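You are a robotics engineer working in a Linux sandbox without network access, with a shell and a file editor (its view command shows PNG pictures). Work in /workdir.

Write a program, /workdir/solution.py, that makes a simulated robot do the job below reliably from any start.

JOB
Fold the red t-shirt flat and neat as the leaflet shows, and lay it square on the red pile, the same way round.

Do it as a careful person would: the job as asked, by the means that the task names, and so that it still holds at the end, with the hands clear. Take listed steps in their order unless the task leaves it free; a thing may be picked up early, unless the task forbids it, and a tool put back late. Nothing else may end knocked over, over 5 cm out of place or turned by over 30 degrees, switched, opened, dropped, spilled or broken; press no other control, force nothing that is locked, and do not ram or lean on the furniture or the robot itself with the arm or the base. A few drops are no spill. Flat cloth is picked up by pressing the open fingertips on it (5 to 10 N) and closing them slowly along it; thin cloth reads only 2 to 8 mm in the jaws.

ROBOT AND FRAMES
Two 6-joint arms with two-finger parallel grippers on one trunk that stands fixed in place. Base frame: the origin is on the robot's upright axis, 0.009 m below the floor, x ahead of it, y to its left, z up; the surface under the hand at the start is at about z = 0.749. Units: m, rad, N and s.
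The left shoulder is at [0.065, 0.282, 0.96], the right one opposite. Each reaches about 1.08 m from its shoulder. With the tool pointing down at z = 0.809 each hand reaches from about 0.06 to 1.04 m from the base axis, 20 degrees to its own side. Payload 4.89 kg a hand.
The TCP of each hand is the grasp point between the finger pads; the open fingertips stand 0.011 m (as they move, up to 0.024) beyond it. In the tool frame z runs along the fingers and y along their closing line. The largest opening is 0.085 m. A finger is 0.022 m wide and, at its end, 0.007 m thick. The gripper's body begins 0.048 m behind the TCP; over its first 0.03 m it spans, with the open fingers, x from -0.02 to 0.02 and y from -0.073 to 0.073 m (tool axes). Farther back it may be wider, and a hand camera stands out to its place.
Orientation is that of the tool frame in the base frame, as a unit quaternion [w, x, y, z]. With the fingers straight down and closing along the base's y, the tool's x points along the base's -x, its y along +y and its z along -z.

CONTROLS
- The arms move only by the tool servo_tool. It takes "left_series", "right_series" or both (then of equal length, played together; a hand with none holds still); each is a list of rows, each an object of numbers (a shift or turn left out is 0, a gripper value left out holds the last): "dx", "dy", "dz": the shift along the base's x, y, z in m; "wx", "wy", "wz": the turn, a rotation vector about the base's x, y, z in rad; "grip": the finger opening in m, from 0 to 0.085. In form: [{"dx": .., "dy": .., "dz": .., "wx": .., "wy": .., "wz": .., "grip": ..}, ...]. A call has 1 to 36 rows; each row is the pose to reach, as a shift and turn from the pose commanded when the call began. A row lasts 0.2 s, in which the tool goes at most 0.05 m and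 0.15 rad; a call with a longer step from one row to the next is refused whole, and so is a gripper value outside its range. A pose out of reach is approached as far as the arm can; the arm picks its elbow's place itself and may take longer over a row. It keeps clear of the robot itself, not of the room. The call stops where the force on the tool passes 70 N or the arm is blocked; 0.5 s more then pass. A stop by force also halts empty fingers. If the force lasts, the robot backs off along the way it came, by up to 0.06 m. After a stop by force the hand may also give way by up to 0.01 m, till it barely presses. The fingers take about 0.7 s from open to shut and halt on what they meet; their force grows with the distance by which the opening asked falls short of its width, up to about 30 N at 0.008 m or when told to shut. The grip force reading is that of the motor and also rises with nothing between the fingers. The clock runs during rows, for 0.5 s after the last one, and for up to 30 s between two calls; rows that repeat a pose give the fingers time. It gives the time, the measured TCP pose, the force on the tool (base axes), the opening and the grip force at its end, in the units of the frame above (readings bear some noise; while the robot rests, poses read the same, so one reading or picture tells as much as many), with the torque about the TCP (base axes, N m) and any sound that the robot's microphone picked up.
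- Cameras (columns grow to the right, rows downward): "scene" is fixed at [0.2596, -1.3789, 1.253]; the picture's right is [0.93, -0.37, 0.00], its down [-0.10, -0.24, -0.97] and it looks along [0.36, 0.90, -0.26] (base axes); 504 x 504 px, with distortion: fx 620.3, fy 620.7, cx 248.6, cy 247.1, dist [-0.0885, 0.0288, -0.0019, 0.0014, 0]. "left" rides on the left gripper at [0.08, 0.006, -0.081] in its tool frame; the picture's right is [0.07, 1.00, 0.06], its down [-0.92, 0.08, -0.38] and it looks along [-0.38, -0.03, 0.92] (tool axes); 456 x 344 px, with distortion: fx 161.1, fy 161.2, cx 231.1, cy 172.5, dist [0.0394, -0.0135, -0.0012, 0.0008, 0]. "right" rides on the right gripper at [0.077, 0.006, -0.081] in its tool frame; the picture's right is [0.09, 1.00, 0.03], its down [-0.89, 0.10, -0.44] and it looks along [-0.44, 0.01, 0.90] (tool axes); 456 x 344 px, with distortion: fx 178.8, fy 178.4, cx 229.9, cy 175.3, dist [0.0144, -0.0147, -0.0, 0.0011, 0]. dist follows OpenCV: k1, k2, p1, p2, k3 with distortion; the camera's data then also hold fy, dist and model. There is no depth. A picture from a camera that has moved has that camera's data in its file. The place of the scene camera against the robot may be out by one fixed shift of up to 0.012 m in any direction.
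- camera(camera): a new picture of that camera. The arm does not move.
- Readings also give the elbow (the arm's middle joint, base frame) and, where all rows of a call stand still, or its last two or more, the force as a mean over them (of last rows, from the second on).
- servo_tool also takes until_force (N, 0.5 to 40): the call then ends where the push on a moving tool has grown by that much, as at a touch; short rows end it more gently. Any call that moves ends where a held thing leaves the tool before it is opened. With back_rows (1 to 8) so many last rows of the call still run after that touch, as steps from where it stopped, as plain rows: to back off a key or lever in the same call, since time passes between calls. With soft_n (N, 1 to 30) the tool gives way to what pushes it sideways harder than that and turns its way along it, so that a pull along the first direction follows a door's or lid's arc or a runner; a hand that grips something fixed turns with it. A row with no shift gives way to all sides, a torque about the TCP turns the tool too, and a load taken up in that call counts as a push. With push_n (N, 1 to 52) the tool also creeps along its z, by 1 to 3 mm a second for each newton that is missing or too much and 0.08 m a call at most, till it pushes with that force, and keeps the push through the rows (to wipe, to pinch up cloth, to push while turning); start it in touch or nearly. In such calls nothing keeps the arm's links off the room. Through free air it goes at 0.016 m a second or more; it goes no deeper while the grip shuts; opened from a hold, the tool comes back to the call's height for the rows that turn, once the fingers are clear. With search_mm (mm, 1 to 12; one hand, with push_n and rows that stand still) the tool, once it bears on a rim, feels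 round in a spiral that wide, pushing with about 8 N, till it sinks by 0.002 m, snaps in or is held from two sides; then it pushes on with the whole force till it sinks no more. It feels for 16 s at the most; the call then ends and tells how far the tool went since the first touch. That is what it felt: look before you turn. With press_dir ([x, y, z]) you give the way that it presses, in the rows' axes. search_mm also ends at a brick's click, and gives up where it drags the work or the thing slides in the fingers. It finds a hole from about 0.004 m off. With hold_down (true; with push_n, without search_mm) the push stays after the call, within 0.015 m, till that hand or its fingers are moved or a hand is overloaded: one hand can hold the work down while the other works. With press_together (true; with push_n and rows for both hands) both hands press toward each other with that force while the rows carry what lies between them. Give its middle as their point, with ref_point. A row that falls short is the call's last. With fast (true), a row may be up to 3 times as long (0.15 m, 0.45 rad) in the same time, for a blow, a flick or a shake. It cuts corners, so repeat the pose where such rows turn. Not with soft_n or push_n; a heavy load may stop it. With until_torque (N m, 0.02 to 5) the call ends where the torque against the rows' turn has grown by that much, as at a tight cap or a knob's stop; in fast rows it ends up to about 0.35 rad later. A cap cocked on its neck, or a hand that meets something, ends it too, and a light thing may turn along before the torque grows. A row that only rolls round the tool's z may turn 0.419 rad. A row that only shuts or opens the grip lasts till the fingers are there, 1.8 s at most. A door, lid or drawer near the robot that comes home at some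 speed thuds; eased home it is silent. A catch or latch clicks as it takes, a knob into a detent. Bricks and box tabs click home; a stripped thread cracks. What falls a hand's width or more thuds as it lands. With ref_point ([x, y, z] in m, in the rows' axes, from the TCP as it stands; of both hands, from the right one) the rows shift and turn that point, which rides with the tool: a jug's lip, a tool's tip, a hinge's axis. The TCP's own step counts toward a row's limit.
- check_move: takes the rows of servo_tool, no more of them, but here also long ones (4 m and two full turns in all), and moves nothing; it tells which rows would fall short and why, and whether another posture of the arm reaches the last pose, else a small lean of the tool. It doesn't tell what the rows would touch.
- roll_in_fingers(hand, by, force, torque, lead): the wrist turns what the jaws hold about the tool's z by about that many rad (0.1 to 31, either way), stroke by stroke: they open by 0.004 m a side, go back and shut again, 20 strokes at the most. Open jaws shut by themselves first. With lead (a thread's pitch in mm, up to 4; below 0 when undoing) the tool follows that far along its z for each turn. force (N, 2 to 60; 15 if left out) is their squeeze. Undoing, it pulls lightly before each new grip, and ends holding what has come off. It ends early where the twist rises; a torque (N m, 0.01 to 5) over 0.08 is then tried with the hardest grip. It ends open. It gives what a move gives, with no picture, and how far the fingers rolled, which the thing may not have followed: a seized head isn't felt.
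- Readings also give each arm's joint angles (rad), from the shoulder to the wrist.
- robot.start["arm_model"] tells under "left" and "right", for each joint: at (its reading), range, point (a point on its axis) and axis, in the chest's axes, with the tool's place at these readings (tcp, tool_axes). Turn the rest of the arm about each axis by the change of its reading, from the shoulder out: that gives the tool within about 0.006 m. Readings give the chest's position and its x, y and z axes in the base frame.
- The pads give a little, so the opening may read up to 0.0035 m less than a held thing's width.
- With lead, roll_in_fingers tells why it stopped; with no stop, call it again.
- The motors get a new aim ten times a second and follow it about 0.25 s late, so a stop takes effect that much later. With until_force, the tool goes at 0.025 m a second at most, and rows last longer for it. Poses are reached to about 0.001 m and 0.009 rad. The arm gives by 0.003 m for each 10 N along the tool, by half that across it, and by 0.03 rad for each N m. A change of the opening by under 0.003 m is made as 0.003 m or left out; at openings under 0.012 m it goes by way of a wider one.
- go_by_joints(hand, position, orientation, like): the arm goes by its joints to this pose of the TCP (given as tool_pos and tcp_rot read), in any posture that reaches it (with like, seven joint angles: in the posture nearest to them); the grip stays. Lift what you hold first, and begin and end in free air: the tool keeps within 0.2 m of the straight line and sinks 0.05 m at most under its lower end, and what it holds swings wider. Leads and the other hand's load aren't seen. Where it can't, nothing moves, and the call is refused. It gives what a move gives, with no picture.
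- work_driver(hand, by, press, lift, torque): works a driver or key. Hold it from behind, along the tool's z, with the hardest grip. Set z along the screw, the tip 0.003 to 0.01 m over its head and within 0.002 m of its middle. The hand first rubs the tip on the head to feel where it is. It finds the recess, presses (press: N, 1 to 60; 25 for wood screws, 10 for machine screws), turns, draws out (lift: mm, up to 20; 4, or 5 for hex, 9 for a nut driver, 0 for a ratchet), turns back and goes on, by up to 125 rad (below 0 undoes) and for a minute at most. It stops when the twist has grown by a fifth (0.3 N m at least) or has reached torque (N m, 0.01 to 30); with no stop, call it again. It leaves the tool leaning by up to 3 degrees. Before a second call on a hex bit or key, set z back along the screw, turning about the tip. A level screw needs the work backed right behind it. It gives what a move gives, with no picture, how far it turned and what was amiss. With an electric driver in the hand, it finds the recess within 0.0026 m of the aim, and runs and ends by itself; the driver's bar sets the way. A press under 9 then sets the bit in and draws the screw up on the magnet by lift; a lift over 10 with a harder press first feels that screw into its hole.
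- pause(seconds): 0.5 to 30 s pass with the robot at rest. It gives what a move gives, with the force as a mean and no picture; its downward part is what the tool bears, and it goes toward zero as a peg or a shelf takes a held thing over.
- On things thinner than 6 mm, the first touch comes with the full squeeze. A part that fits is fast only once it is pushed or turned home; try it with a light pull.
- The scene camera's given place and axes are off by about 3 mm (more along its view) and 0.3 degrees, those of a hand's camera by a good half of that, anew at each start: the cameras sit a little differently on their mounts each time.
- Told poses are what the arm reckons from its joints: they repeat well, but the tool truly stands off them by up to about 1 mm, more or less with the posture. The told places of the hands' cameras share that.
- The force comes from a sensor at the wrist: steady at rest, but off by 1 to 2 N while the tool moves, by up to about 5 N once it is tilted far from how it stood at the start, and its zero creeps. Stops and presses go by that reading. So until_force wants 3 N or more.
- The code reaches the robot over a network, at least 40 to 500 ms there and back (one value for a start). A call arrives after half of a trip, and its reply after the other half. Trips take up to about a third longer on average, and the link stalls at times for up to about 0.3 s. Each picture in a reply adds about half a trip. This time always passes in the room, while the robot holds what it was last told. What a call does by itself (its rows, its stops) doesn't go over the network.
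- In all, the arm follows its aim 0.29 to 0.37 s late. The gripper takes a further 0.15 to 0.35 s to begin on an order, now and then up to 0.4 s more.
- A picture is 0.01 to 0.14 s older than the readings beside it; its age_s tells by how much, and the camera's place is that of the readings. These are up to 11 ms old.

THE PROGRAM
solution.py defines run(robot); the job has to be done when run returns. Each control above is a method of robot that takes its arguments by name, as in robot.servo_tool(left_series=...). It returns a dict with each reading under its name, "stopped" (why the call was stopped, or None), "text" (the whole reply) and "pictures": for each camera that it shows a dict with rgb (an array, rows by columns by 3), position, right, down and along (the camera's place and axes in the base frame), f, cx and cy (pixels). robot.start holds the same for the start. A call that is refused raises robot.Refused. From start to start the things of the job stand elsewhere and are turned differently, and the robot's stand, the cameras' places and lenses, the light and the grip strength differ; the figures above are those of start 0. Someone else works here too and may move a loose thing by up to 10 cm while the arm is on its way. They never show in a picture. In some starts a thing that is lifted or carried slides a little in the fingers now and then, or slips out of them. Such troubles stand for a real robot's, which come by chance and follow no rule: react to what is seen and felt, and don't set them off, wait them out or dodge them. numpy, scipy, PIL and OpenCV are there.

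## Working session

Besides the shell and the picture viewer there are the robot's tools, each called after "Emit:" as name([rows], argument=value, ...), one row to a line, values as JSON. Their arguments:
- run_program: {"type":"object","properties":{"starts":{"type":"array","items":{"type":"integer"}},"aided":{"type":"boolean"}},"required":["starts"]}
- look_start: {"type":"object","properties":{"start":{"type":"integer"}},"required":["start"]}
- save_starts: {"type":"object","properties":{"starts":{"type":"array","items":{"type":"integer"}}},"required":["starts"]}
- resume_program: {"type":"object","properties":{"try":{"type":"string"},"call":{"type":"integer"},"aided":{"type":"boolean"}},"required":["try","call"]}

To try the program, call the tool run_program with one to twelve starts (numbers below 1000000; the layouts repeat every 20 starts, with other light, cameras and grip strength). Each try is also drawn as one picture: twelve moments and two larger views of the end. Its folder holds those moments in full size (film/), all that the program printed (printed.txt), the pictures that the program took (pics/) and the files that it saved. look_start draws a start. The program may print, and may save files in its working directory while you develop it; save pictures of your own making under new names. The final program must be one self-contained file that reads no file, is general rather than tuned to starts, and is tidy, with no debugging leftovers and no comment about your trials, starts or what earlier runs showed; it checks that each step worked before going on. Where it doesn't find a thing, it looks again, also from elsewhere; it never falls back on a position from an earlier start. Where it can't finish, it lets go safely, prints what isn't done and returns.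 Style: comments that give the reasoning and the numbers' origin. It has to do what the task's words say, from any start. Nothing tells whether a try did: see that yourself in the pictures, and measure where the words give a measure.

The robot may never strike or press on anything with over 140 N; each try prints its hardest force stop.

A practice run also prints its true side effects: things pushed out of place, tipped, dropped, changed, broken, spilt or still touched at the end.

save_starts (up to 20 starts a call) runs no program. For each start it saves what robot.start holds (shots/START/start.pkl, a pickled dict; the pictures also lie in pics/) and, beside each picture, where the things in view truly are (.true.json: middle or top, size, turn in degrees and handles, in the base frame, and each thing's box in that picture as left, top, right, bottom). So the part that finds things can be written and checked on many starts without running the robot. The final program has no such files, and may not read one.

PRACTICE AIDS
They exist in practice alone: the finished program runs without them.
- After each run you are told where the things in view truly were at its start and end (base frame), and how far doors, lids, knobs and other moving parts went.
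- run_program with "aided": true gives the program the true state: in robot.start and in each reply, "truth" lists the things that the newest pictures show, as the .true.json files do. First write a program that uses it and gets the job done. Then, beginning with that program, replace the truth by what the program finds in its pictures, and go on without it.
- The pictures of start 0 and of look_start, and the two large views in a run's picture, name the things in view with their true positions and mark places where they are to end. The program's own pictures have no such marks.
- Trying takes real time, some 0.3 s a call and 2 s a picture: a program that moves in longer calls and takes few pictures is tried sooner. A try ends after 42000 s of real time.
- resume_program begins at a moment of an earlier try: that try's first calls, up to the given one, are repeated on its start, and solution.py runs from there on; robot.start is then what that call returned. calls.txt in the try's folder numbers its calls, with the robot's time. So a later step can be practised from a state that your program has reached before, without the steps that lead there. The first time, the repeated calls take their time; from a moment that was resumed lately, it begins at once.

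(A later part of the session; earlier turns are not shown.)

```bash
cd /workdir && cat src/c_arms.py
```

```text
# ---------------------------------------------------------------- the arms' shape and reach
#
# A pose is six numbers: the place of the shut fingertips, the yaw of the line along which
# the fingers close (0: along y), and the level direction in which the fingers lean, as long
# as their angle from the vertical. Blending such numbers never winds the wrist the long way.

# Lengths between the joint axes, from robot.start['arm_model'].
UPPER_ARM, FOREARM, WRIST_INSET, WRIST_LINK, WRIST_TO_TCP = 0.425, 0.392, 0.134, 0.100, 0.242
TCP_TO_TIP = 0.024
REACH = UPPER_ARM + FOREARM - 0.008     # short of the straight elbow, where the arm crawls
FULL_LENGTH = np.hypot(REACH + np.hypot(WRIST_TO_TCP + TCP_TO_TIP, WRIST_LINK), WRIST_INSET)
ROLL_RANGE = 2.9                        # the last joint ends at 3.05 rad
BALLS = np.array([0.06, 0.06, 0.06, 0.07, 0.07, 0.05, 0.05, 0.05,    # upper arm, elbow, forearm
                  0.06, 0.06, 0.06, 0.05, 0.045,                     # wrist and gripper body
                  0.03, 0.026, 0.026, 0.02])                         # camera, knuckles, fingers
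# The robot keeps an arm 3 cm off the other's upper arm, and a gripper 5.5 cm.
GUARD = np.outer(np.arange(len(BALLS)) < 4, np.where(np.arange(len(BALLS)) < 11, 0.03, 0.055))
NEAREST = BALLS + BALLS[:, None] + np.maximum(GUARD, GUARD.T)
UP = np.array([0, 0, 1.0])


def rotation_of(poses):
    flat = poses.reshape(-1, 6)
    lean = Rotation.from_rotvec(np.c_[flat[:, 5], -flat[:, 4], np.zeros(len(flat))])
    turned = (lean * Rotation.from_rotvec(flat[:, 3:4] * UP)).as_matrix()
    return (turned * [-1, 1, -1]).reshape(poses.shape[:-1] + (3, 3))


def pose_from(tcp, rotation):
    fingers = rotation[:, 2]
    slope = np.hypot(*fingers[:2])
    pose = np.r_[tcp + TCP_TO_TIP * fingers, 0, fingers[:2] * np.arctan2(slope, -fingers[2]) / max(slope, 1e-9)]
    rest = rotation_of(pose).T @ rotation
    pose[3] = -angle_of(rest[:, 0])
    return pose


def pose_at(xy, z, closing, lean=(0, 0)):
    """The pose with the fingertips at a place, closing along a level direction."""
    return np.r_[xy, z, angle_of(closing) - np.pi / 2, lean]


def raised(pose, by):
    return pose + np.r_[0, 0, by, 0, 0, 0]


def withdrawn(poses):
    """Where hands go after letting go: back along their fingers, then up."""
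    back = np.array(poses)
    back[..., :3] -= 0.045 * rotation_of(back)[..., 2]
    return np.stack([back, raised(back, 0.08)], -2)


def tip_rise(opening):
    """How far open fingertips stand back from shut ones: 13 mm wide open, on 57 mm links."""
    return 0.057 - np.sqrt(0.057 ** 2 - (opening / 2 - 0.0063) ** 2)


class Arm:
    """Where an arm's links are in a pose, elbow up."""

    def __init__(self, hand, start):
        self.side = SIDE[hand]
        self.base = np.add(start['arm_model'][hand]['point'][0], start['chest position'])

    def shape(self, poses):
        """Middles of balls that cover the arm, its overreach, and its joints' spare travel."""
        rotation = rotation_of(poses)
        tool_x, tool_y, tool_z = np.moveaxis(rotation, -1, 0)
        tip = poses[..., :3]
        wrist = tip - (WRIST_TO_TCP + TCP_TO_TIP) * tool_z
        out = wrist - self.base
        radius = np.maximum(np.hypot(out[..., 0], out[..., 1]), 0.14)
        bearing = np.arctan2(out[..., 1], out[..., 0]) + self.side * np.arcsin(WRIST_INSET / radius)
        ahead = np.stack([np.cos(bearing), np.sin(bearing), 0 * bearing], -1)
        across = np.cross(UP, ahead)
        link = np.cross(tool_z, across)
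        off_singular = np.linalg.norm(link, axis=-1)
        link /= np.maximum(off_singular, 1e-6)[..., None]
        knee = wrist - WRIST_LINK * link
        run, rise = ((knee - self.base) * ahead).sum(-1), knee[..., 2] - self.base[2]
        span = np.hypot(run, rise)
        lift = np.arctan2(rise, run) + np.arccos(np.clip(
            (UPPER_ARM ** 2 + span ** 2 - FOREARM ** 2) / (2 * UPPER_ARM * span), -1, 1))
        upper = UPPER_ARM * (np.cos(lift)[..., None] * ahead + np.sin(lift)[..., None] * UP)
        inset = -self.side * WRIST_INSET * across
        elbow, end = self.base + upper, knee - inset
        balls = [self.base + inset + f * upper for f in (0.05, 0.38, 0.7, 1)]
        balls += [elbow + f * (end - elbow) for f in (0, 0.25, 0.5, 0.75, 1)]
        balls += [knee, wrist, tip - 0.19 * tool_z, tip - 0.12 * tool_z, tip - 0.11 * tool_z + 0.085 * tool_x,
                  tip - 0.075 * tool_z + 0.04 * tool_y, tip - 0.075 * tool_z - 0.04 * tool_y, tip - 0.02 * tool_z]
        roll = np.arctan2((np.cross(link, tool_x) * tool_z).sum(-1), -(link * tool_x).sum(-1))
        wound = poses[..., 3] - bearing
        roll = wound + wrap(roll - wound)
        balls = np.stack(balls, -2)
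        off_trunk = np.hypot(balls[..., 0], balls[..., 1]) - BALLS - np.where(balls[..., 2] < 1.1, 0.1, 0.04)
        spare = np.minimum.reduce([span - 0.25, radius - 0.25, 0.3 * (off_singular - 0.45),
                                   0.3 * (ROLL_RANGE - np.abs(roll)), off_trunk.min(-1)])
        return balls, span - REACH, spare

    def drawn_in(self, poses, margin=0):
        """The poses, each brought toward the shoulder by as much as it is out of reach."""
        poses = np.array(poses, float)
        for _ in range(4):
            out = poses[..., :2] - self.base[:2]
            over = np.maximum(self.shape(poses)[1] + margin, 0)
            poses[..., :2] -= out * (over / np.linalg.norm(out, axis=-1))[..., None]
        return poses


def gap_between(balls, other):
    apart = np.sqrt(np.abs((balls ** 2).sum(-1)[..., :, None] + (other ** 2).sum(-1)[..., None, :]
                           - 2 * balls @ np.swapaxes(other, -1, -2)))
    return (apart - NEAREST).min((-1, -2))


class Room:
    """What has been found out about the table and the things on it."""

    def __init__(self):
        self.z = ROUGH_TABLE_Z
        self.table = self.leaflet = self.pile = None
        self.pile_height = 0.065

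    @contextlib.contextmanager
    def pile_at(self, frame):
        """Plan as if the pile stood elsewhere."""
        pile, self.pile = self.pile, frame
        try:
            yield
        finally:
            self.pile = pile

    def gap(self, balls):
        """The least clearance of an arm from the things; fingers may touch table and pile."""
        height = balls[..., 2] - self.z
        gap = (height - BALLS)[..., :-1].min(-1) + 0.015
        if self.pile:
            apart = np.maximum(self.pile.outside(balls), height - self.pile_height + 0.015)
            gap = np.minimum(gap, (apart - BALLS)[..., :-1].min(-1))
            # Tall furniture stands 0.12 m beyond the table's end that is farther from the pile;
            # beside the robot its handles halve that distance.
            ahead, aside = np.moveaxis(self.table.local(balls), -1, 0)
            beyond = -np.sign(self.table.local(self.pile.centre)[1]) * aside - TABLE_SIZE[1] / 2
            gap = np.minimum(gap, (np.where(ahead < -0.55, 0.06, 0.12) - beyond - BALLS).min(-1))
        if self.leaflet:
            behind_foot = self.leaflet.local(balls)[..., 0] + LEAFLET_SIZE[0] / 2
            off_face = (height * LEAFLET_LEAN - behind_foot * LEAFLET_HEIGHT) / np.hypot(LEAFLET_LEAN, LEAFLET_HEIGHT)
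            apart = np.maximum.reduce([self.leaflet.outside(balls), height - LEAFLET_HEIGHT, off_face])
            gap = np.minimum(gap, (apart - BALLS).min(-1) - 0.015)
        return gap

    def clear(self, points):
        """How far points on the table are from the pile and the leaflet."""
        return np.minimum(self.pile.outside(points), self.leaflet.outside(points) - 0.01)

    def free(self, points):
        """How far they are from those and from the table's rim."""
        return np.minimum(-self.table.outside(points), self.clear(points))

    def spots(self, margin):
        """Places on the table, 3 cm apart, with that much free room around them."""
        spots = self.table.world(lattice(*(np.arange(-size / 2, size / 2, 0.03) for size in TABLE_SIZE)))
        return spots[self.free(spots) > margin]


# ---------------------------------------------------------------- choosing hands and leans

IMPOSSIBLE = 100.0
LEVEL_LEANS = np.radians(sorted(range(-64, 65, 8), key=abs))
FREE_LEANS = np.array([[0, 0]] + [np.radians(tilt) * heading(a) for tilt in (12, 25, 40, 58)
                                  for a in np.radians(np.arange(0, 360, 36))])
LONGEST_LEAN = np.arctan2(WRIST_TO_TCP + TCP_TO_TIP, WRIST_LINK)    # puts the hand in line with the arm
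STRETCHES = np.array([0.25, 0.45, 0.6, 0.75, 0.88, 1])              # shares of the way to that lean


def tightness(gap):
    """The cost of a clearance: nothing from 4 cm on, and prohibitive below zero."""
    return np.where(gap < 0, IMPOSSIBLE * (1 - gap), (np.maximum(0.04 - gap, 0) / 0.04) ** 2)


class Planner:
    """Fits wished-for tracks of poses to the arms.

    Fingers that press on the table must both touch it, so in a track's `pressed` stages a
    hand may lean only about its closing line; in the others any way. A hand may also be
    turned by half a turn, and by `turns` where the closing line is not critical.
    """

    def __init__(self, arms, room):
        self.arms, self.room = arms, room

    def choices(self, hand, tracks, pressed, turn):
        """For tracks (..., stage, 6): poses (..., stage, lean, 6), their balls and their costs."""
        arm = self.arms[hand]
        tracks = np.array(tracks, float)
        yaw = np.unwrap(tracks[..., 3], axis=-1) + turn
        out = tracks[..., :2] - arm.base[:2]
        wound = yaw - np.arctan2(out[..., 1], out[..., 0]) - 0.2 * arm.side
        middle = (wound.max(-1, keepdims=True) + wound.min(-1, keepdims=True)) / 2
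        tracks[..., 3] = yaw + wrap(middle) - middle
        longest = LONGEST_LEAN * out / np.linalg.norm(out, axis=-1, keepdims=True) - tracks[..., 4:]
        leans = np.concatenate([np.broadcast_to(FREE_LEANS, tracks.shape[:-1] + FREE_LEANS.shape),
                                STRETCHES[:, None] * longest[..., None, :]], -2)
        level = np.resize(LEVEL_LEANS, leans.shape[-2])[:, None]
        weight, on_table = np.ones((tracks.shape[-2], 1)), np.ones(leans.shape[:-1])
        for stage in pressed:
            leans[..., stage, :, :] = level * np.moveaxis(heading(tracks[..., stage, 3]), 0, -1)[..., None, :]
            weight[stage] = 8
            on_table[..., stage, :] = -4 * self.room.table.outside(tracks[..., stage, None, :])
        poses = np.repeat(tracks[..., None, :], leans.shape[-2], -2)
        poses[..., 4:] += leans
        balls, over, spare = arm.shape(poses)
        gap = np.minimum.reduce([self.room.gap(balls), spare, -4 * over, on_table])
        return poses, balls, tightness(gap) + weight * (leans ** 2).sum(-1)

    def at_arms_length(self, tracks):
        """Which of many sets of tracks (set, track, stage, 6) stay within the arms' full length."""
        near = {hand: np.linalg.norm(tracks[..., :3] - arm.base, axis=-1).max(-1) < FULL_LENGTH
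                for hand, arm in self.arms.items()}
        return np.any([np.all([near[hand][:, k] for k, hand in enumerate(order)], 0)
                       for order in itertools.permutations(HANDS, tracks.shape[1])], 0)

    def alone(self, hand, tracks, pressed=(0,), turns=(0,)):
        """The cost of many tracks (..., stage, 6) for an arm, if the other were not there."""
        return np.min([self.choices(hand, tracks, pressed, turn + half)[2].min(-1).sum(-1) + 3 * turn ** 2
                       for turn in turns for half in (0, np.pi)], 0)

    def rough_cost(self, tracks, **options):
        """The cost of many sets of tracks (set, track, stage, 6), the arms taken one by one."""
        cost = {hand: self.alone(hand, tracks, **options) for hand in HANDS}
        return np.min([sum(cost[hand][:, k] for k, hand in enumerate(order))
                       for order in itertools.permutations(HANDS, np.shape(tracks)[1])], 0)

    def plan(self, tracks, pressed=(0,), turns=(0,), orders=None, held=False):
        """The cheapest way to follow one or two tracks: its cost, and poses for each hand.

        `orders` lists which hands may take the tracks. With `held`, the yaws stay as given.
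        """
        best = (np.inf, None)
        for order in orders or itertools.permutations(HANDS, len(tracks)):
            ways = []
            for hand, track in zip(order, tracks):
                found = [(3 * turn ** 2, *self.choices(hand, track, pressed, turn + half))
                         for turn in turns for half in ((0,) if held else (0, np.pi))]
                ways.append([(way[0] + way[3].min(-1).sum(), *way) for way in found])
            for pair in sorted(itertools.product(*ways), key=lambda pair: sum(way[0] for way in pair))[:12]:
                if sum(way[0] for way in pair) >= best[0] or best[1] and max(way[0] for way in pair) > IMPOSSIBLE:
                    break
                cost, poses = self.together(order, [way[2:] for way in pair])
                cost += sum(way[1] for way in pair)
                if cost < best[0]:
                    best = (cost, dict(zip(order, poses)))
        return best

    def gap(self, order, poses):
        """The least clearance of these hands in poses (hand, ..., 6), from all that limits them."""
        shapes = [self.arms[hand].shape(part) for hand, part in zip(order, poses)]
        gaps = [np.minimum.reduce([self.room.gap(balls), spare, -4 * over]) for balls, over, spare in shapes]
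        return np.minimum.reduce(gaps + [gap_between(shapes[0][0], other[0]) for other in shapes[1:]])

    def together(self, order, ways):
        """Stage by stage, the leans that keep the arms apart, on the way too, and change least."""
        total, chosen = 0, []
        extra = np.zeros((len(ways), 1, 2))
        stages = len(ways[0][0])
        for stage in range(stages):
            poses, balls, costs = (np.array([way[k][stage] for way in ways]) for k in range(3))
            leans = poses[..., 4:] - poses[:, :1, 4:]
            costs += 0.5 * ((leans - extra) ** 2).sum(-1)
            for thorough in (False, True):
                if thorough:
                    joint = costs[0] if len(ways) == 1 else (
                        costs[0][:, None] + costs[1] + tightness(gap_between(balls[0][:, None], balls[1])))
                    picks = np.array(np.unravel_index(np.argsort(joint, axis=None)[:40], joint.shape))
                else:
                    picks = costs.argmin(1, keepdims=True)
                ends = np.take_along_axis(poses, picks[..., None], 1)[:, :, None]
                before = chosen[-1][:, None, None] if chosen else ends
                passed = before + (ends - before) * np.linspace(0.2, 1, 5)[:, None]
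                if chosen and stage == stages - 1:
                    away = [self.arms[hand].drawn_in(withdrawn(end[:, 0]), 0.01) for hand, end in zip(order, ends)]
                    passed = np.concatenate([passed, away], 2)
                gap = self.gap(order, passed).min(-1)
                cost = np.take_along_axis(costs, picks, 1).sum(0) + tightness(gap)
                if gap[0] > 0.035 or costs.min(1).max() > IMPOSSIBLE:
                    break
            total += cost.min()
            extra = np.take_along_axis(leans, picks[:, cost.argmin(), None, None], 1)
            chosen.append(ends[:, cost.argmin(), 0])
            if total > IMPOSSIBLE:
                break
        return total, np.swapaxes(chosen, 0, 1)


# ---------------------------------------------------------------- moving and looking

ROW_SHIFT, ROW_TURN, CALL_ROWS = 0.044, 0.14, 36      # just inside servo_tool's limits
WIDE_OPEN = 0.085
PRESS_N = 7                                           # the task asks for 5 to 10 N on cloth


class Hands:
    """The robot's controls in terms of poses."""

    def __init__(self, robot, room):
        self.robot, self.room = robot, room
        self.arms = {hand: Arm(hand, robot.start) for hand in HANDS}
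        self.pose = {}
        self.note(robot.start)
        # A picture is clear from its top edge to the fingertips, 30 degrees ahead of the tool's
        # axis. This is how far ahead of that axis the middle of the clear part lies.
        self.squint = {}
        for hand in HANDS:
            camera = robot.start['pictures'][hand]
            pitch = np.arcsin(-rotation_of(self.pose[hand])[:, 0] @ camera['along'])
            self.squint[hand] = (np.radians(30) + pitch - np.arctan2(camera['cy'], camera['f'])) / 2

    def note(self, reply):
        self.reply = reply
        for hand in HANDS:
            rotation = Rotation.from_quat(np.roll(reply[hand + '_tcp_rot'], -1)).as_matrix()
            # Of the yaws a whole turn apart, only one lies within the last joint's range.
            pose = pose_from(np.array(reply[hand + '_tool_pos']), rotation)
            poses = pose + np.outer((0, 1, -1), (0, 0, 0, 2 * np.pi, 0, 0))
            self.pose[hand] = poses[self.arms[hand].shape(poses)[2].argmax()]

    def width(self, hand):
        return self.reply[hand + '_width']

    def force(self, hand):
        return np.array(self.reply[hand + '_ft_force'])

    def home(self, hand):
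        """Where a hand waits: as far out to its own side as the room allows."""
        arm = self.arms[hand]
        poses = np.array([np.r_[arm.base + [0.42, aside * arm.side, 0.17], 0, 0, 0]
                          for aside in np.arange(0.03 if self.room.pile else -WRIST_INSET, -0.26, -0.02)])
        return poses[np.minimum(self.room.gap(arm.shape(poses)[0]), 0.04).argmax()]

    def blend(self, tracks, pace=ROW_SHIFT):
        """Poses row by row from where the hands are through the stages of their tracks."""
        stops = np.array([np.vstack([self.pose[hand], track]) for hand, track in tracks.items()])
        paces = np.broadcast_to(pace, stops.shape[1] - 1)
        rows = []
        for k, step in enumerate(paces):
            leg = stops[:, k + 1] - stops[:, k]
            turn = np.hypot(leg[:, 3], np.linalg.norm(leg[:, 4:], axis=1)).max() * 1.15
            count = int(np.ceil(max(np.linalg.norm(leg[:, :3], axis=1).max() / step,
                                    turn / (ROW_TURN * max(1, step / ROW_SHIFT)), 1)))
            rows += [stops[:, k] + leg * (n + 1) / count for n in range(count)]
        return dict(zip(tracks, np.swapaxes(rows, 0, 1)))

    def play(self, rows, grip=None, **options):
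        """Run rows of poses; `grip` is one opening or one for each row. True if a touch ended it."""
        count = len(next(iter(rows.values())))
        for first in range(0, count, CALL_ROWS):
            part = slice(first, first + CALL_ROWS)
            series = {}
            for hand, poses in rows.items():
                poses = np.vstack([self.pose[hand], poses[part]])
                rotation = rotation_of(poses)
                tcp = poses[:, :3] - TCP_TO_TIP * rotation[:, :, 2]
                steps = np.c_[tcp[1:] - tcp[0], Rotation.from_matrix(rotation[1:] @ rotation[0].T).as_rotvec()]
                if grip is not None:
                    steps = np.c_[steps, np.broadcast_to(grip, count)[part]]
                series[hand + '_series'] = [dict(zip(('dx', 'dy', 'dz', 'wx', 'wy', 'wz', 'grip'), step))
                                            for step in steps.tolist()]
            try:
                self.note(self.robot.servo_tool(**series, **options))
            except self.robot.Refused as refusal:
                raise Setback(f'a move was refused: {refusal}')
            stopped = self.reply['stopped']
            if stopped and 'as much as was asked' in stopped:
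                return True
            if stopped:
                raise Setback(stopped)
            short = max(np.linalg.norm(self.pose[hand][:3] - poses[part][-1][:3]) for hand, poses in rows.items())
            if short > 0.015 and 'push_n' not in options:
                raise Setback(f'a hand fell short by {short:.3f} m')
        return False

    def follow(self, tracks, pace=ROW_SHIFT, grip=None, **options):
        if np.max(pace) > ROW_SHIFT:
            options['fast'] = True
        return self.play(self.blend(tracks, pace), grip, **options)

    def clearance(self, rows):
        """The least gap along rows of poses, for the arms against each other and the things."""
        shapes = [self.arms[hand].shape(np.atleast_2d(rows.get(hand, self.pose[hand]))) for hand in HANDS]
        return min(gap_between(shapes[0][0], shapes[1][0]).min(),
                   *(min(self.room.gap(balls).min(), spare.min() + 0.02) for balls, _, spare in shapes))

    def go(self, goals, grip=None, then=None):
        """Bring empty hands to poses through free air. A hand with no goal makes way, also for
        the tracks `then` that are to follow."""
        goals = dict(goals)
        for hand in HANDS:
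            if hand not in goals:
                other, = goals
                ahead = self.blend({other: np.vstack([goals[other], *(then or {}).values()])})[other]
                crowded = gap_between(self.arms[other].shape(ahead)[0], self.arms[hand].shape(self.pose[hand])[0])
                goals[hand] = self.home(hand) if crowded.min() < 0.08 else self.pose[hand]
        best = (-np.inf, None)
        for height, *styles in itertools.product((0.13, 0.34), *[('direct', 'early', 'late', 'by home')] * 2):
            tracks = {}
            for hand, style in zip(HANDS, styles):
                leave, arrive = (raised(pose, max(0, self.room.z + height - pose[2]))
                                 for pose in (self.pose[hand], goals[hand]))
                middle = {'direct': (leave + arrive) / 2, 'early': arrive, 'late': leave,
                          'by home': self.home(hand)}[style]
                tracks[hand] = [leave, middle, arrive, goals[hand]]
            rows = {hand: self.arms[hand].drawn_in(poses) for hand, poses in self.blend(tracks, 0.04).items()}
            worth = min(self.clearance(rows), 0.03) - 2e-4 * len(rows['left'])
            if worth > best[0]:
                best = (worth, rows)
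        if self.clearance(best[1]) < min(self.clearance({}), 0) - 0.015:
            log('noway', self.pose, goals, self.clearance(best[1]), self.clearance(goals))
            raise Setback('no clear way for the hands')
        self.play(best[1], grip)

    def picture(self, hand):
        """A picture from a hand's camera, with a mask of what the robot itself hides in it."""
        picture = dict(self.robot.camera(camera=hand)['pictures'][hand])
        rows, cols = picture['rgb'].shape[:2]
        pixels = np.stack(np.meshgrid(np.arange(1.5, cols, 4), np.arange(1.5, rows, 4)), -1)
        lens = np.array([[picture['f'], 0, picture['cx']], [0, picture.get('fy', picture['f']), picture['cy']], [0, 0, 1]])
        flat = cv2.undistortPoints(pixels.reshape(-1, 1, 2), lens, np.array(picture.get('dist', (0,) * 5), float))[:, 0]
        rays = np.c_[flat, np.ones(len(flat))] @ np.array([picture['right'], picture['down'], picture['along']])
        rays /= np.linalg.norm(rays, axis=1, keepdims=True)
        # Its own fingers hide all beyond the line from the lens over the fingertips' edge.
        rotation = rotation_of(self.pose[hand])
        to_edge = (self.pose[hand][:3] - picture['position']) @ rotation + [0.015, 0, 0.002]
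        in_tool = rays @ rotation
        hidden = in_tool[:, 0] * to_edge[2] < in_tool[:, 2] * to_edge[0]
        for other in HANDS:
            balls = self.arms[other].shape(self.pose[other])[0] - picture['position']
            for ball, radius in list(zip(balls, BALLS + 0.025))[:9 if other == hand else None]:
                hidden |= rays @ ball > np.sqrt(max(ball @ ball - radius ** 2, 0))
        picture['hidden'] = cv2.resize(hidden.reshape(pixels.shape[:2]).astype(np.uint8), (cols, rows),
                                       interpolation=cv2.INTER_NEAREST)
        return picture

    def viewpoint(self, hand, target, height, over=None):
        """A pose from which a hand's camera sees the target from as nearly above `over` as the
        arm allows, and its cost."""
        arm = self.arms[hand]
        over = target if over is None else over
        out = unit(over - arm.base[:2])
        back, turn, tilt, higher = lattice(np.arange(-0.06, 0.7, 0.03), np.radians([0, 25, -25, 50, -50]),
                                           np.radians([0, 7]), [0, 0.08, 0.16]).reshape(-1, 4).T
        lens = np.c_[over - back[:, None] * out, self.room.z + height + higher]
        yaw = angle_of(out) + turn
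        aim = target - lens[:, :2]
        slope = np.maximum(np.linalg.norm(aim, axis=1), 1e-6)
        lean = aim * (np.arctan2(slope, height + higher) / slope)[:, None] + (heading(yaw) * (tilt - self.squint[hand])).T
        poses = np.c_[lens, yaw, lean]
        poses[:, :3] += rotation_of(poses) @ [-0.078, 0, 0.105]
        balls, too_far, spare = arm.shape(poses)
        cost = (0.1 * tightness(np.minimum.reduce([self.room.gap(balls), spare, -4 * too_far]))
                + np.abs(back) + 0.02 * np.abs(turn) + 0.3 * tilt + 0.6 * higher)
        return cost.min(), poses[cost.argmin()]

    def look(self, target, height, over=None, hands=HANDS):
        """A picture of a place on the table, taken by the hand that has the better view."""
        views = {hand: self.viewpoint(hand, target, height, over) for hand in hands}
        hand = min(views, key=lambda hand: views[hand][0] + 0.05 * np.linalg.norm(views[hand][1][:3] - self.home(hand)[:3]))
        goals = {other: self.home(other) for other in HANDS}
        goals[hand] = views[hand][1]
        self.go(goals)
        return self.picture(hand)
```

```bash
cd /workdir && cat src/d_shirt.py src/e_scout.py src/f_moves.py
```

```text
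# ---------------------------------------------------------------- the shirt in the pictures
#
# The shirt's frame has its origin in the middle of the body and its first axis toward the
# collar. The outline was measured on the shirt lying flat.

LENGTH, HALF_WIDTH = 0.486, 0.171
TOP = LENGTH / 2
HALF_OUTLINE = np.array([(-TOP, HALF_WIDTH),                 # corner of the hem
                         (TOP - 0.197, HALF_WIDTH),          # armpit
                         (TOP - 0.197, 0.218),               # lower corner of the cuff
                         (TOP - 0.117, 0.264),               # upper corner of the cuff
                         (TOP - 0.050, 0.150),               # shoulder
                         (TOP, 0.050),                       # side of the collar
                         (TOP - 0.008, 0.025)])              # back of the neck
OUTLINE = resample(np.vstack([HALF_OUTLINE, HALF_OUTLINE[::-1] * [1, -1]]))
SHIRT_AREA = cv2.contourArea(OUTLINE.astype(np.float32))
FOLDED_SIZE = (0.236, 0.2)     # half the length less what the crease takes up; the leaflet's width
TAPER = 0.028


def crease(along):
    """How far a side crease lies from the middle. The creases close in toward the hem, because the
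    narrow flaps there unroll by some 2 cm when the folded shirt is turned over."""
    return 0.0975 + TAPER * along


def folded_outline(sides, halved=False):
    """The outline with these sides (1: left, -1: right) folded in, and the hem up if halved."""
    along, across = OUTLINE.T
    for side in sides:
        across = side * np.minimum(side * across, crease(along.clip(0) if halved else along))
    # The hem fills in a part of the shoulders' slope.
    return resample(np.c_[(along + 0.012).clip(0.004, TOP - 0.004) if halved else along, across])


def sleeveless(points):
    """An outline cut off at the shoulders: a sleeve that lies turned in is folded away just as well."""
    widest = np.where(points[:, 0] > 0, HALF_OUTLINE[4, 1], np.inf)
    return np.c_[points[:, 0], points[:, 1].clip(-widest, widest)]


class Sight:
    """The shirt as seen from above."""

    def __init__(self, grid, mask, printed):
        self.grid, self.mask = grid, mask
        self.rim = grid.outline(mask)
        self.centre = grid.xy[mask].mean(0)
        self.area = mask.sum() * grid.cell ** 2
        self.depths = grid.cell * np.where(mask, ndimage.distance_transform_edt(mask) - 0.5,
                                           0.5 - ndimage.distance_transform_edt(~mask))
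        self.pizza, self.letters = (grid.xy[(self.depths > -0.015) & part] for part in printed)

    def depth(self, points):
        """How far points lie inside the rim."""
        pixels = (np.atleast_2d(points) - self.grid.origin) / self.grid.cell
        return ndimage.map_coordinates(self.depths, pixels.T[::-1], order=1, mode='nearest')

    def edge(self, point, outward):
        """Where the line through a point leaves the cloth, as near that point as it does."""
        steps = np.arange(-0.08, 0.08, 0.001)
        inside = self.depth(point + steps[:, None] * outward) > 0
        leaves = steps[:-1][inside[:-1] & ~inside[1:]]
        if not len(leaves):
            raise Setback('an edge of the shirt is not where it should be')
        return point + leaves[np.abs(leaves).argmin()] * outward

    def corners(self, arm=0.026, widest=np.radians(130)):
        """Where the rim juts out: its index there, the angle, and the direction into the cloth."""
        steps = round(arm / RIM_STEP)
        ahead, behind = (np.roll(self.rim, k, 0) - self.rim for k in (-steps, steps))
        angles = (angle_of(behind.T) - angle_of(ahead.T)) % (2 * np.pi)
        sharpest = angles == ndimage.minimum_filter1d(angles, 2 * steps + 1, mode='wrap')
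        return [(k, angles[k], heading(angle_of(ahead[k]) + angles[k] / 2))
                for k in np.flatnonzero(sharpest & (angles < widest))]

    def hem(self):
        """The two corners of the hem, or None: a straight edge as long as the shirt is wide,
        from which both sides leave at right angles."""
        best = (1, None)
        for (first, *_), (second, *_) in itertools.permutations(self.corners(0.04), 2):
            rim = np.roll(self.rim, -first, 0)
            last = (second - first) % len(rim)
            along, inward = Frame(rim[0], angle_of(rim[last] - rim[0])).local(rim).T
            if last + 90 < len(rim):
                width = along[last]
                sides = np.r_[along[-45:], along[last:last + 45] - width]
                flaw = max(abs(width - 2 * HALF_WIDTH + 0.015) / 0.05, np.abs(inward[:last]).max() / 0.04,
                           np.abs(sides).max() / 0.04, 0.06 / max(min(inward[-45], inward[last + 45]), 1e-3))
                if flaw < best[0]:
                    best = (flaw, rim[[0, last]])
        return best[1]

    def shows_front(self, hem):
        """Whether the print's lettering shows, which lies half way up the front.

        A collar end that has flopped over onto the back shows print too, but with the pizza
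        nearer the hem. The counted part of the lettering covers some 550 cells.
        """
        up, across = hem.local(self.letters).T
        in_place = (np.abs(up - TOP) < 0.03) & (np.abs(np.abs(across) - 0.05) < 0.02)
        return in_place.sum() - (hem.local(self.pizza)[:, 0] < TOP - 0.03).sum() > 200

    def fit(self, outline, guess, table):
        """The shirt's frame if it has this outline, and the worst misfit either way.

        What hangs over the table's rim is left out.
        """
        def on_table(points):
            return points[table.outside(frame.world(points)) < -0.012]

        body, frame = sleeveless(outline), guess
        shift = self.rim[table.outside(self.rim) < -0.012].mean(0) - guess.world(on_table(outline).mean(0))
        frame = Frame(guess.centre + shift, guess.angle)
        for scale in (0.02, 0.004):
            firm = on_table(outline[(body == outline).all(1)][::3])
            place = optimize.least_squares(lambda place: self.depth(Frame(place[:2], place[2]).world(firm)),
                                           np.r_[frame.centre, frame.angle], loss='cauchy', f_scale=scale, x_scale=(1, 1, 5)).x
            frame = Frame(place[:2], place[2])
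        seen = sleeveless(frame.local(self.rim))
        return frame, max(cKDTree(one).query(on_table(other))[0].max() for one, other in ((body, seen), (seen, body)))


def find_pile(picture, z, near):
    """The pile's footprint, its first axis toward the collar, and the cells of its print; or None.

    The pizza slice points away from the collar, so its cells are skewed that way.
    """
    grid = Grid(near, 0.34, 0.002)
    colours, shown = grid.draw(picture, z)
    if shown.mean() < 0.2:
        return None
    colours = balanced(colours, shown)
    red = ndimage.binary_opening(cloth(colours) & shown, iterations=2)
    for blob in blobs(ndimage.binary_opening(ndimage.binary_fill_holes(red), iterations=6), 0.035 / grid.cell ** 2):
        slices = blobs(ndimage.binary_fill_holes(yellow(colours, red & blob)), 0.002 / grid.cell ** 2)
        centre, size, degrees = cv2.minAreaRect(grid.xy[blob].astype(np.float32))
        if slices and max(size) < 0.31 and shown[ndimage.binary_dilation(blob, iterations=3)].all():
            cells = grid.xy[max(slices, key=np.sum)]
            quarter = min(range(4), key=lambda k: np.mean(
                ((cells - cells.mean(0)) @ heading(np.radians(degrees + 90 * k))) ** 3))
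            return Frame(centre, wrap(np.radians(degrees + 90 * quarter)), np.roll(size, quarter)), cells
    return None


# ---------------------------------------------------------------- finding the things

PINCH_OPENING = 0.044
CLOTH_HEIGHT = 0.004           # the level of a flat shirt's rim: two layers


class Scout:
    """Looks and feels, and keeps the room's description up to date."""

    def __init__(self, hands, planner):
        self.hands, self.planner, self.room = hands, planner, hands.room
        self.shirt_at = self.pile_print = None

    def survey(self):
        """Find the heap, the pile, the table and the leaflet, keeping above the leaflet's height."""
        hands, room = self.hands, self.room
        pictures, shirts = [], []
        for ahead, aside in ((0.5, 0.22), (0.68, 0.25), (0.95, 0.3), (0.6, 0.6), (1.0, 0.0)):
            hands.go({hand: hands.viewpoint(hand, np.array([ahead, aside * SIDE[hand] - 0.1]), 0.65,
                                            np.array([0.65, 0.3 * SIDE[hand] - 0.05]))[1] for hand in HANDS}, WIDE_OPEN)
            pictures += [hands.picture(hand) for hand in HANDS]
            shirts = find_shirts(pictures, room.z) if len(pictures) > 4 else []
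            if len(shirts) == 2:
                break
        else:
            raise GiveUp('the shirt and the pile were not both found')
        pictures.append(hands.robot.camera(camera='scene')['pictures']['scene'])
        for felt in (False, True):
            room.table = find_table(pictures, room.z, shirts[0])
            room.leaflet = find_leaflet(pictures, room.z, room.table)
            shirts = find_shirts(pictures[:-1], room.z, room.table)
            if len(shirts) < 2 or not room.leaflet:
                raise GiveUp('the things on the table were not all found')
            self.shirt_at, room.pile = shirts[0], Frame(shirts[1], room.table.angle, (0.28, 0.28))
            if not felt:
                spots = room.spots(0.08)
                apart = np.linalg.norm(spots - self.shirt_at, axis=1)
                room.z = self.feel(spots[apart > 0.3], apart[apart > 0.3], room.z)
        room.pile_height = self.feel(room.pile.world([(0, 0), (-0.04, 0)]), [0, 0.1], room.z + room.pile_height) - room.z
        self.measure_pile()

    def feel(self, spots, dislike, rough_z):
        """The height of the surface, by a touch at the handiest of some spots."""
        tracks = np.array([[[pose_at(spot, rough_z + 0.03, (0, 1))]] for spot in spots])
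        cost, plan = self.planner.plan(tracks[np.argmin(self.planner.rough_cost(tracks) + dislike)])
        if cost > IMPOSSIBLE:
            raise GiveUp('the table or the pile is out of reach')
        (hand, (pose,)), = plan.items()
        self.hands.go({hand: pose}, PINCH_OPENING)
        touched = self.hands.follow({hand: [raised(pose, -0.065)]}, 0.002, until_force=4)
        # A leaning finger touches with the corner of its 22 mm wide tip.
        lean = np.linalg.norm(pose[4:])
        z = self.hands.pose[hand][2] + tip_rise(PINCH_OPENING) - 0.011 * np.sin(lean)
        self.hands.follow({hand: [raised(pose, 0.06)]})
        if not touched:
            raise GiveUp('no surface was felt where one was seen')
        return z

    def sight_pile(self):
        room = self.room
        for height, back in ((0.48, 0), (0.6, 0.05), (0.7, 0.15)):
            picture = self.hands.look(room.pile.centre, height, room.pile.centre - back * room.table.axes[0])
            found = find_pile(picture, room.z + room.pile_height - 0.005, room.pile.centre)
            if found:
                return found
        raise Setback('the pile was not recognised')

    def measure_pile(self):
        self.room.pile, self.pile_print = self.sight_pile()

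    def shirt_in(self, pictures):
        """The shirt in these pictures or None, and places at its rim that they do not show."""
        room = self.room
        grid = Grid(self.shirt_at, 0.6, 0.002)
        within = (room.table.outside(grid.xy) < 0.03) & (room.leaflet.outside(grid.xy) > 0)
        common, count, printed = cloth_from_above(grid, pictures, room.z + CLOTH_HEIGHT, within)
        common = ndimage.binary_opening(common & (room.pile.outside(grid.xy) > 0.012), iterations=2)
        found = blobs(ndimage.binary_fill_holes(common), 0.012 / grid.cell ** 2)
        if not found:
            return None, []
        mask = max(found, key=np.sum)
        return Sight(grid, mask, printed), grid.xy[ndimage.binary_dilation(mask, iterations=4) & (count == 0)]

    def sight_shirt(self):
        """The whole shirt, from above and from either side, so that only its footprint counts."""
        hands, table = self.hands, self.room.table
        for target in (self.shirt_at, *table.world([(-0.1, 0.3), (-0.1, 0), (0.15, 0.2)])):
            self.shirt_at = target
            pictures = [hands.look(target, 0.62)]
            sight, unseen = self.shirt_in(pictures)
            if sight:
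                break
        else:
            raise GiveUp('the shirt is not on the table')
        self.shirt_at = sight.centre
        radius = np.linalg.norm(sight.rim - sight.centre, axis=1).max()
        for hand in HANDS:
            over = sight.centre + [0, SIDE[hand] * min(radius + 0.03, 0.2)]
            pictures.append(hands.look(sight.centre, min(0.2 + 1.2 * radius, 0.55), over, [hand]))
        for _ in range(4):
            sight, unseen = self.shirt_in(pictures)
            if not sight:
                break
            if not len(unseen):
                self.shirt_at = sight.centre
                return sight
            pictures.append(hands.look(unseen[len(unseen) // 2], 0.55))
        raise Setback('the shirt could not be seen whole')

    def still_there(self, sight, hand, spot):
        """Whether the hand's camera shows the cloth around a spot as it was sighted."""
        grid = Grid(spot, 0.3, 0.002)
        colours, shown = grid.draw(self.hands.picture(hand), self.room.z + CLOTH_HEIGHT)
        depth = sight.grid.read(sight.depths, grid.xy)
        bare = shown & (depth < 0) & (self.room.free(grid.xy) > 0)
        if bare.sum() < 1000:
            return True        # the other hand is in the way, and its own camera will tell
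        seen = cloth(balanced(colours, bare))
        far = np.linalg.norm(grid.xy - spot, axis=-1)
        inside, beside = (seen[part][np.argsort(far[part])[:400]]
                          for part in (shown & (depth > 0.005), bare & (np.abs(depth + 0.011) < 0.005)))
        log('still', inside.mean().round(2), beside.sum() / max(beside.size, 1))
        # High folds hide some of the table beside the rim, so that test is the milder one.
        return inside.sum() >= 0.9 * inside.size and beside.sum() <= 0.8 * beside.size


# ---------------------------------------------------------------- the tracks of each step
#
# Each step is laid out in the shirt's frame, so that it can be tried on paper for any place
# on the table. A track begins where the finger on the cloth stands during the pinch.

BITE = 0.025                   # from the cloth's edge to that finger
LAYER = 0.0028                 # fingertips on the flat shirt's two layers stand 5.6 mm high
SLOPE_SHARE = 0.55
HANG = LENGTH + 0.035          # held this high by any edge, the shirt clears the table
LET_GO_LEAN = np.radians(35)   # fingers that point back along the cloth leave its edge flat
CREASE_OPENING = 0.056         # the eight layers of the last crease bulge further out
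CREASE_HELD = 0.022            # how far that crease comes to lie behind the fingertips
CREASE_SPAN = FOLDED_SIZE[1] - 2 * BITE
FROM_HEM = np.array([(1, 0), (1, 0)])       # the ways in which two pinches sweep the cloth
FROM_SIDES = np.array([(0, -1), (0, 1)])
UNMOVED = Frame((0, 0), 0)


def pinch_pose(spot, z, inward, layers=2, opening=PINCH_OPENING):
    """Open fingers with one tip on a spot of the cloth. They lean so that the other tip,
    beyond the cloth's edge, is just clear of the table."""
    slope = (SLOPE_SHARE * layers * LAYER) / opening
    return pose_at(spot - inward * opening / 2, z + 0.005, inward, slope * inward)


def carried(before, after, stages):
    """Stages between two pairs of poses, in which the pair turns about its middle as one body."""
    pairs = np.array([before, after])
    middles = pairs[..., :2].mean(1, keepdims=True)
    pairs[..., :2] -= middles
    turn = wrap(angle_of(pairs[1, 0]) - angle_of(pairs[0, 0]))
    pairs[1, :, 3] = pairs[0, :, 3] + turn + wrap(pairs[1, :, 3] - pairs[0, :, 3] - turn)
    poses = np.zeros((2, stages, 6))
    for k, share in enumerate(np.linspace(0, 1, stages + 2)[1:-1]):
        for pair, middle, weight, angle in zip(pairs, middles, (1 - share, share), turn * np.array([share, share - 1])):
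            axes = Frame((0, 0), angle).axes
            poses[:, k] += weight * np.c_[middle + pair[:, :2] @ axes, pair[:, 2], pair[:, 3] + angle, pair[:, 4:] @ axes]
    return poses


def joined(first, second, stages=3):
    """Two pairs of tracks, with the carry from the one to the other."""
    first, second = np.array(first), np.array(second)
    return np.concatenate([first, carried(first[:, -1], second[:, 0], stages), second], 1)


def take_tracks(frame, z, spots, inward):
    """Pinch the cloth's edge at these spots and raise it a little."""
    return [[pinch_pose(spot, z, into), pose_at(spot, z + 0.04, into)]
            for spot, into in zip(frame.world(spots), inward @ frame.axes)]


def lay_tracks(frame, z, span=2 * (HALF_WIDTH - BITE) + 0.005, closing=FROM_HEM):
    """Lay the hanging shirt down a 45 degree slope, so that it trails behind the hands."""
    end = BITE - TOP
    stages = ((end + HANG, HANG, 0), (end + HANG / 2, HANG / 2, 0), (end + 0.05, 0.045, 0.7), (end, 0.016, 0.7))
    return [[pose_at(frame.world((along, side * span / 2)), z + height, across @ frame.axes,
                     share * LET_GO_LEAN * frame.axes[0]) for along, height, share in stages]
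            for side, across in zip((1, -1), closing)]


def fold_tracks(spots, landings, z, layers, stages):
    """Carry cloth over a crease. The arc is a quarter flatter than a circle, or it would lift the crease."""
    return [[pinch_pose(spot, z, unit(landing - spot), layers)]
            + [pose_at(spot + (landing - spot) * (1 - np.cos(np.pi * share)) / 2,
                       z + 0.005 + share * (2 * layers * LAYER + 0.003)
                       + 0.375 * np.linalg.norm(landing - spot) * np.sin(np.pi * share),
                       landing - spot, share * LET_GO_LEAN * unit(spot - landing))
               for share in np.linspace(0, 1, stages)[1:]] for spot, landing in zip(spots, landings)]


def within_edges(sight, spot, *outward):
    """The spot, moved till it is one bite from the true edges in these directions."""
    for direction in outward if sight else ():
        spot = sight.edge(spot, direction) - BITE * direction
    return spot


def side_tracks(frame, z, side, sight=None, stages=3, second=False):
    """One hand takes the hem's corner, the other the cuff near its upper corner.

    The second crease is measured from where the first truly lies, so that they run parallel.
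    """
    up, out = frame.axes * [[1], [side]]
    hem, cuff = frame.world(HALF_OUTLINE[[0, 3]] * [1, side])
    if sight:
        cuff = sight.rim[np.argmax(sight.rim @ (out + 0.25 * up))]
    spots = np.array([within_edges(sight, hem + BITE * (up - out), out, -up),
                      within_edges(sight, cuff - 0.012 * up, out) - (0 if sight else BITE) * out])
    along = frame.local(spots)[:, 0]
    opposite = frame.world(np.c_[along, -side * crease(along)])
    if second:
        opposite = np.array([sight.edge(point, -out) for point in opposite])
    across = unit(out - TAPER * up)
    beyond = (spots - opposite) @ across - 2 * crease(along)
    return fold_tracks(spots, spots - 2 * np.outer(beyond, across), z, 2, stages)


def hem_tracks(frame, z, sight=None, stages=3):
    """Both hands take the hem by the creases and lay it level with the collar's top."""
    spots = np.array([within_edges(sight, frame.world((BITE - TOP, side * (crease(-TOP) - BITE))),
                                   side * frame.axes[1], -frame.axes[0]) for side in (1, -1)])
    landings = frame.world(np.c_[np.full(2, TOP - BITE), frame.local(spots)[:, 1]])
    return fold_tracks(spots, landings, z, 4, stages)


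def lift_tracks(frame, z, sight=None):
    """Peel the folded shirt off the table by its last crease, where the fingers clamp the flaps too."""
    up, left = frame.axes
    spots = [within_edges(sight, frame.world((BITE, side * CREASE_SPAN / 2)), -up, side * left) + 0.003 * up
             for side in (1, -1)]
    return [[pinch_pose(spot, z, up, 4, CREASE_OPENING)]
            + [pose_at(spot + along * up, z + height, up) for along, height in ((0.04, 0.13), (0.16, 0.3))]
            for spot in spots]


def pile_tracks(pile, z, span=CREASE_SPAN):
    """Draw the hanging shirt from the pile's far edge to its near one, which turns it over."""
    hang = TOP - CREASE_HELD
    stages = ((hang - 0.11, hang + 0.03, 0), (hang + 0.01, hang + 0.018, 0), (hang / 2 + 0.005, hang / 2 + 0.014, 0.3),
              (0.025, 0.04, 0.85), (0, 0.02, 1))
    return [[pose_at(pile.world((CREASE_HELD - FOLDED_SIZE[0] / 2 + along, side * span / 2)), z + height,
                     -pile.axes[0], share * 0.5 * LET_GO_LEAN * pile.axes[0]) for along, height, share in stages]
            for side in (-1, 1)]


def on_the_way(frame, goal, shares, pivot=(0, 0)):
    """Frames between two, the pivot going straight and the rest turning about it."""
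    turn, start, end = wrap(goal.angle - frame.angle), frame.world(pivot), goal.world(pivot)
    frames = [Frame(start + share * (end - start), frame.angle + share * turn) for share in shares]
    return [Frame(at.world(np.negative(pivot)), at.angle) for at in frames]


def slide_track(frames, z, spot=(0, 0), closing=np.pi / 2):
    """Fingertips that press on a spot of a thing, and shift and turn with it through these frames."""
    return [pose_at(at.world(spot), z + 0.005, heading(at.angle + closing)) for at in frames]
```

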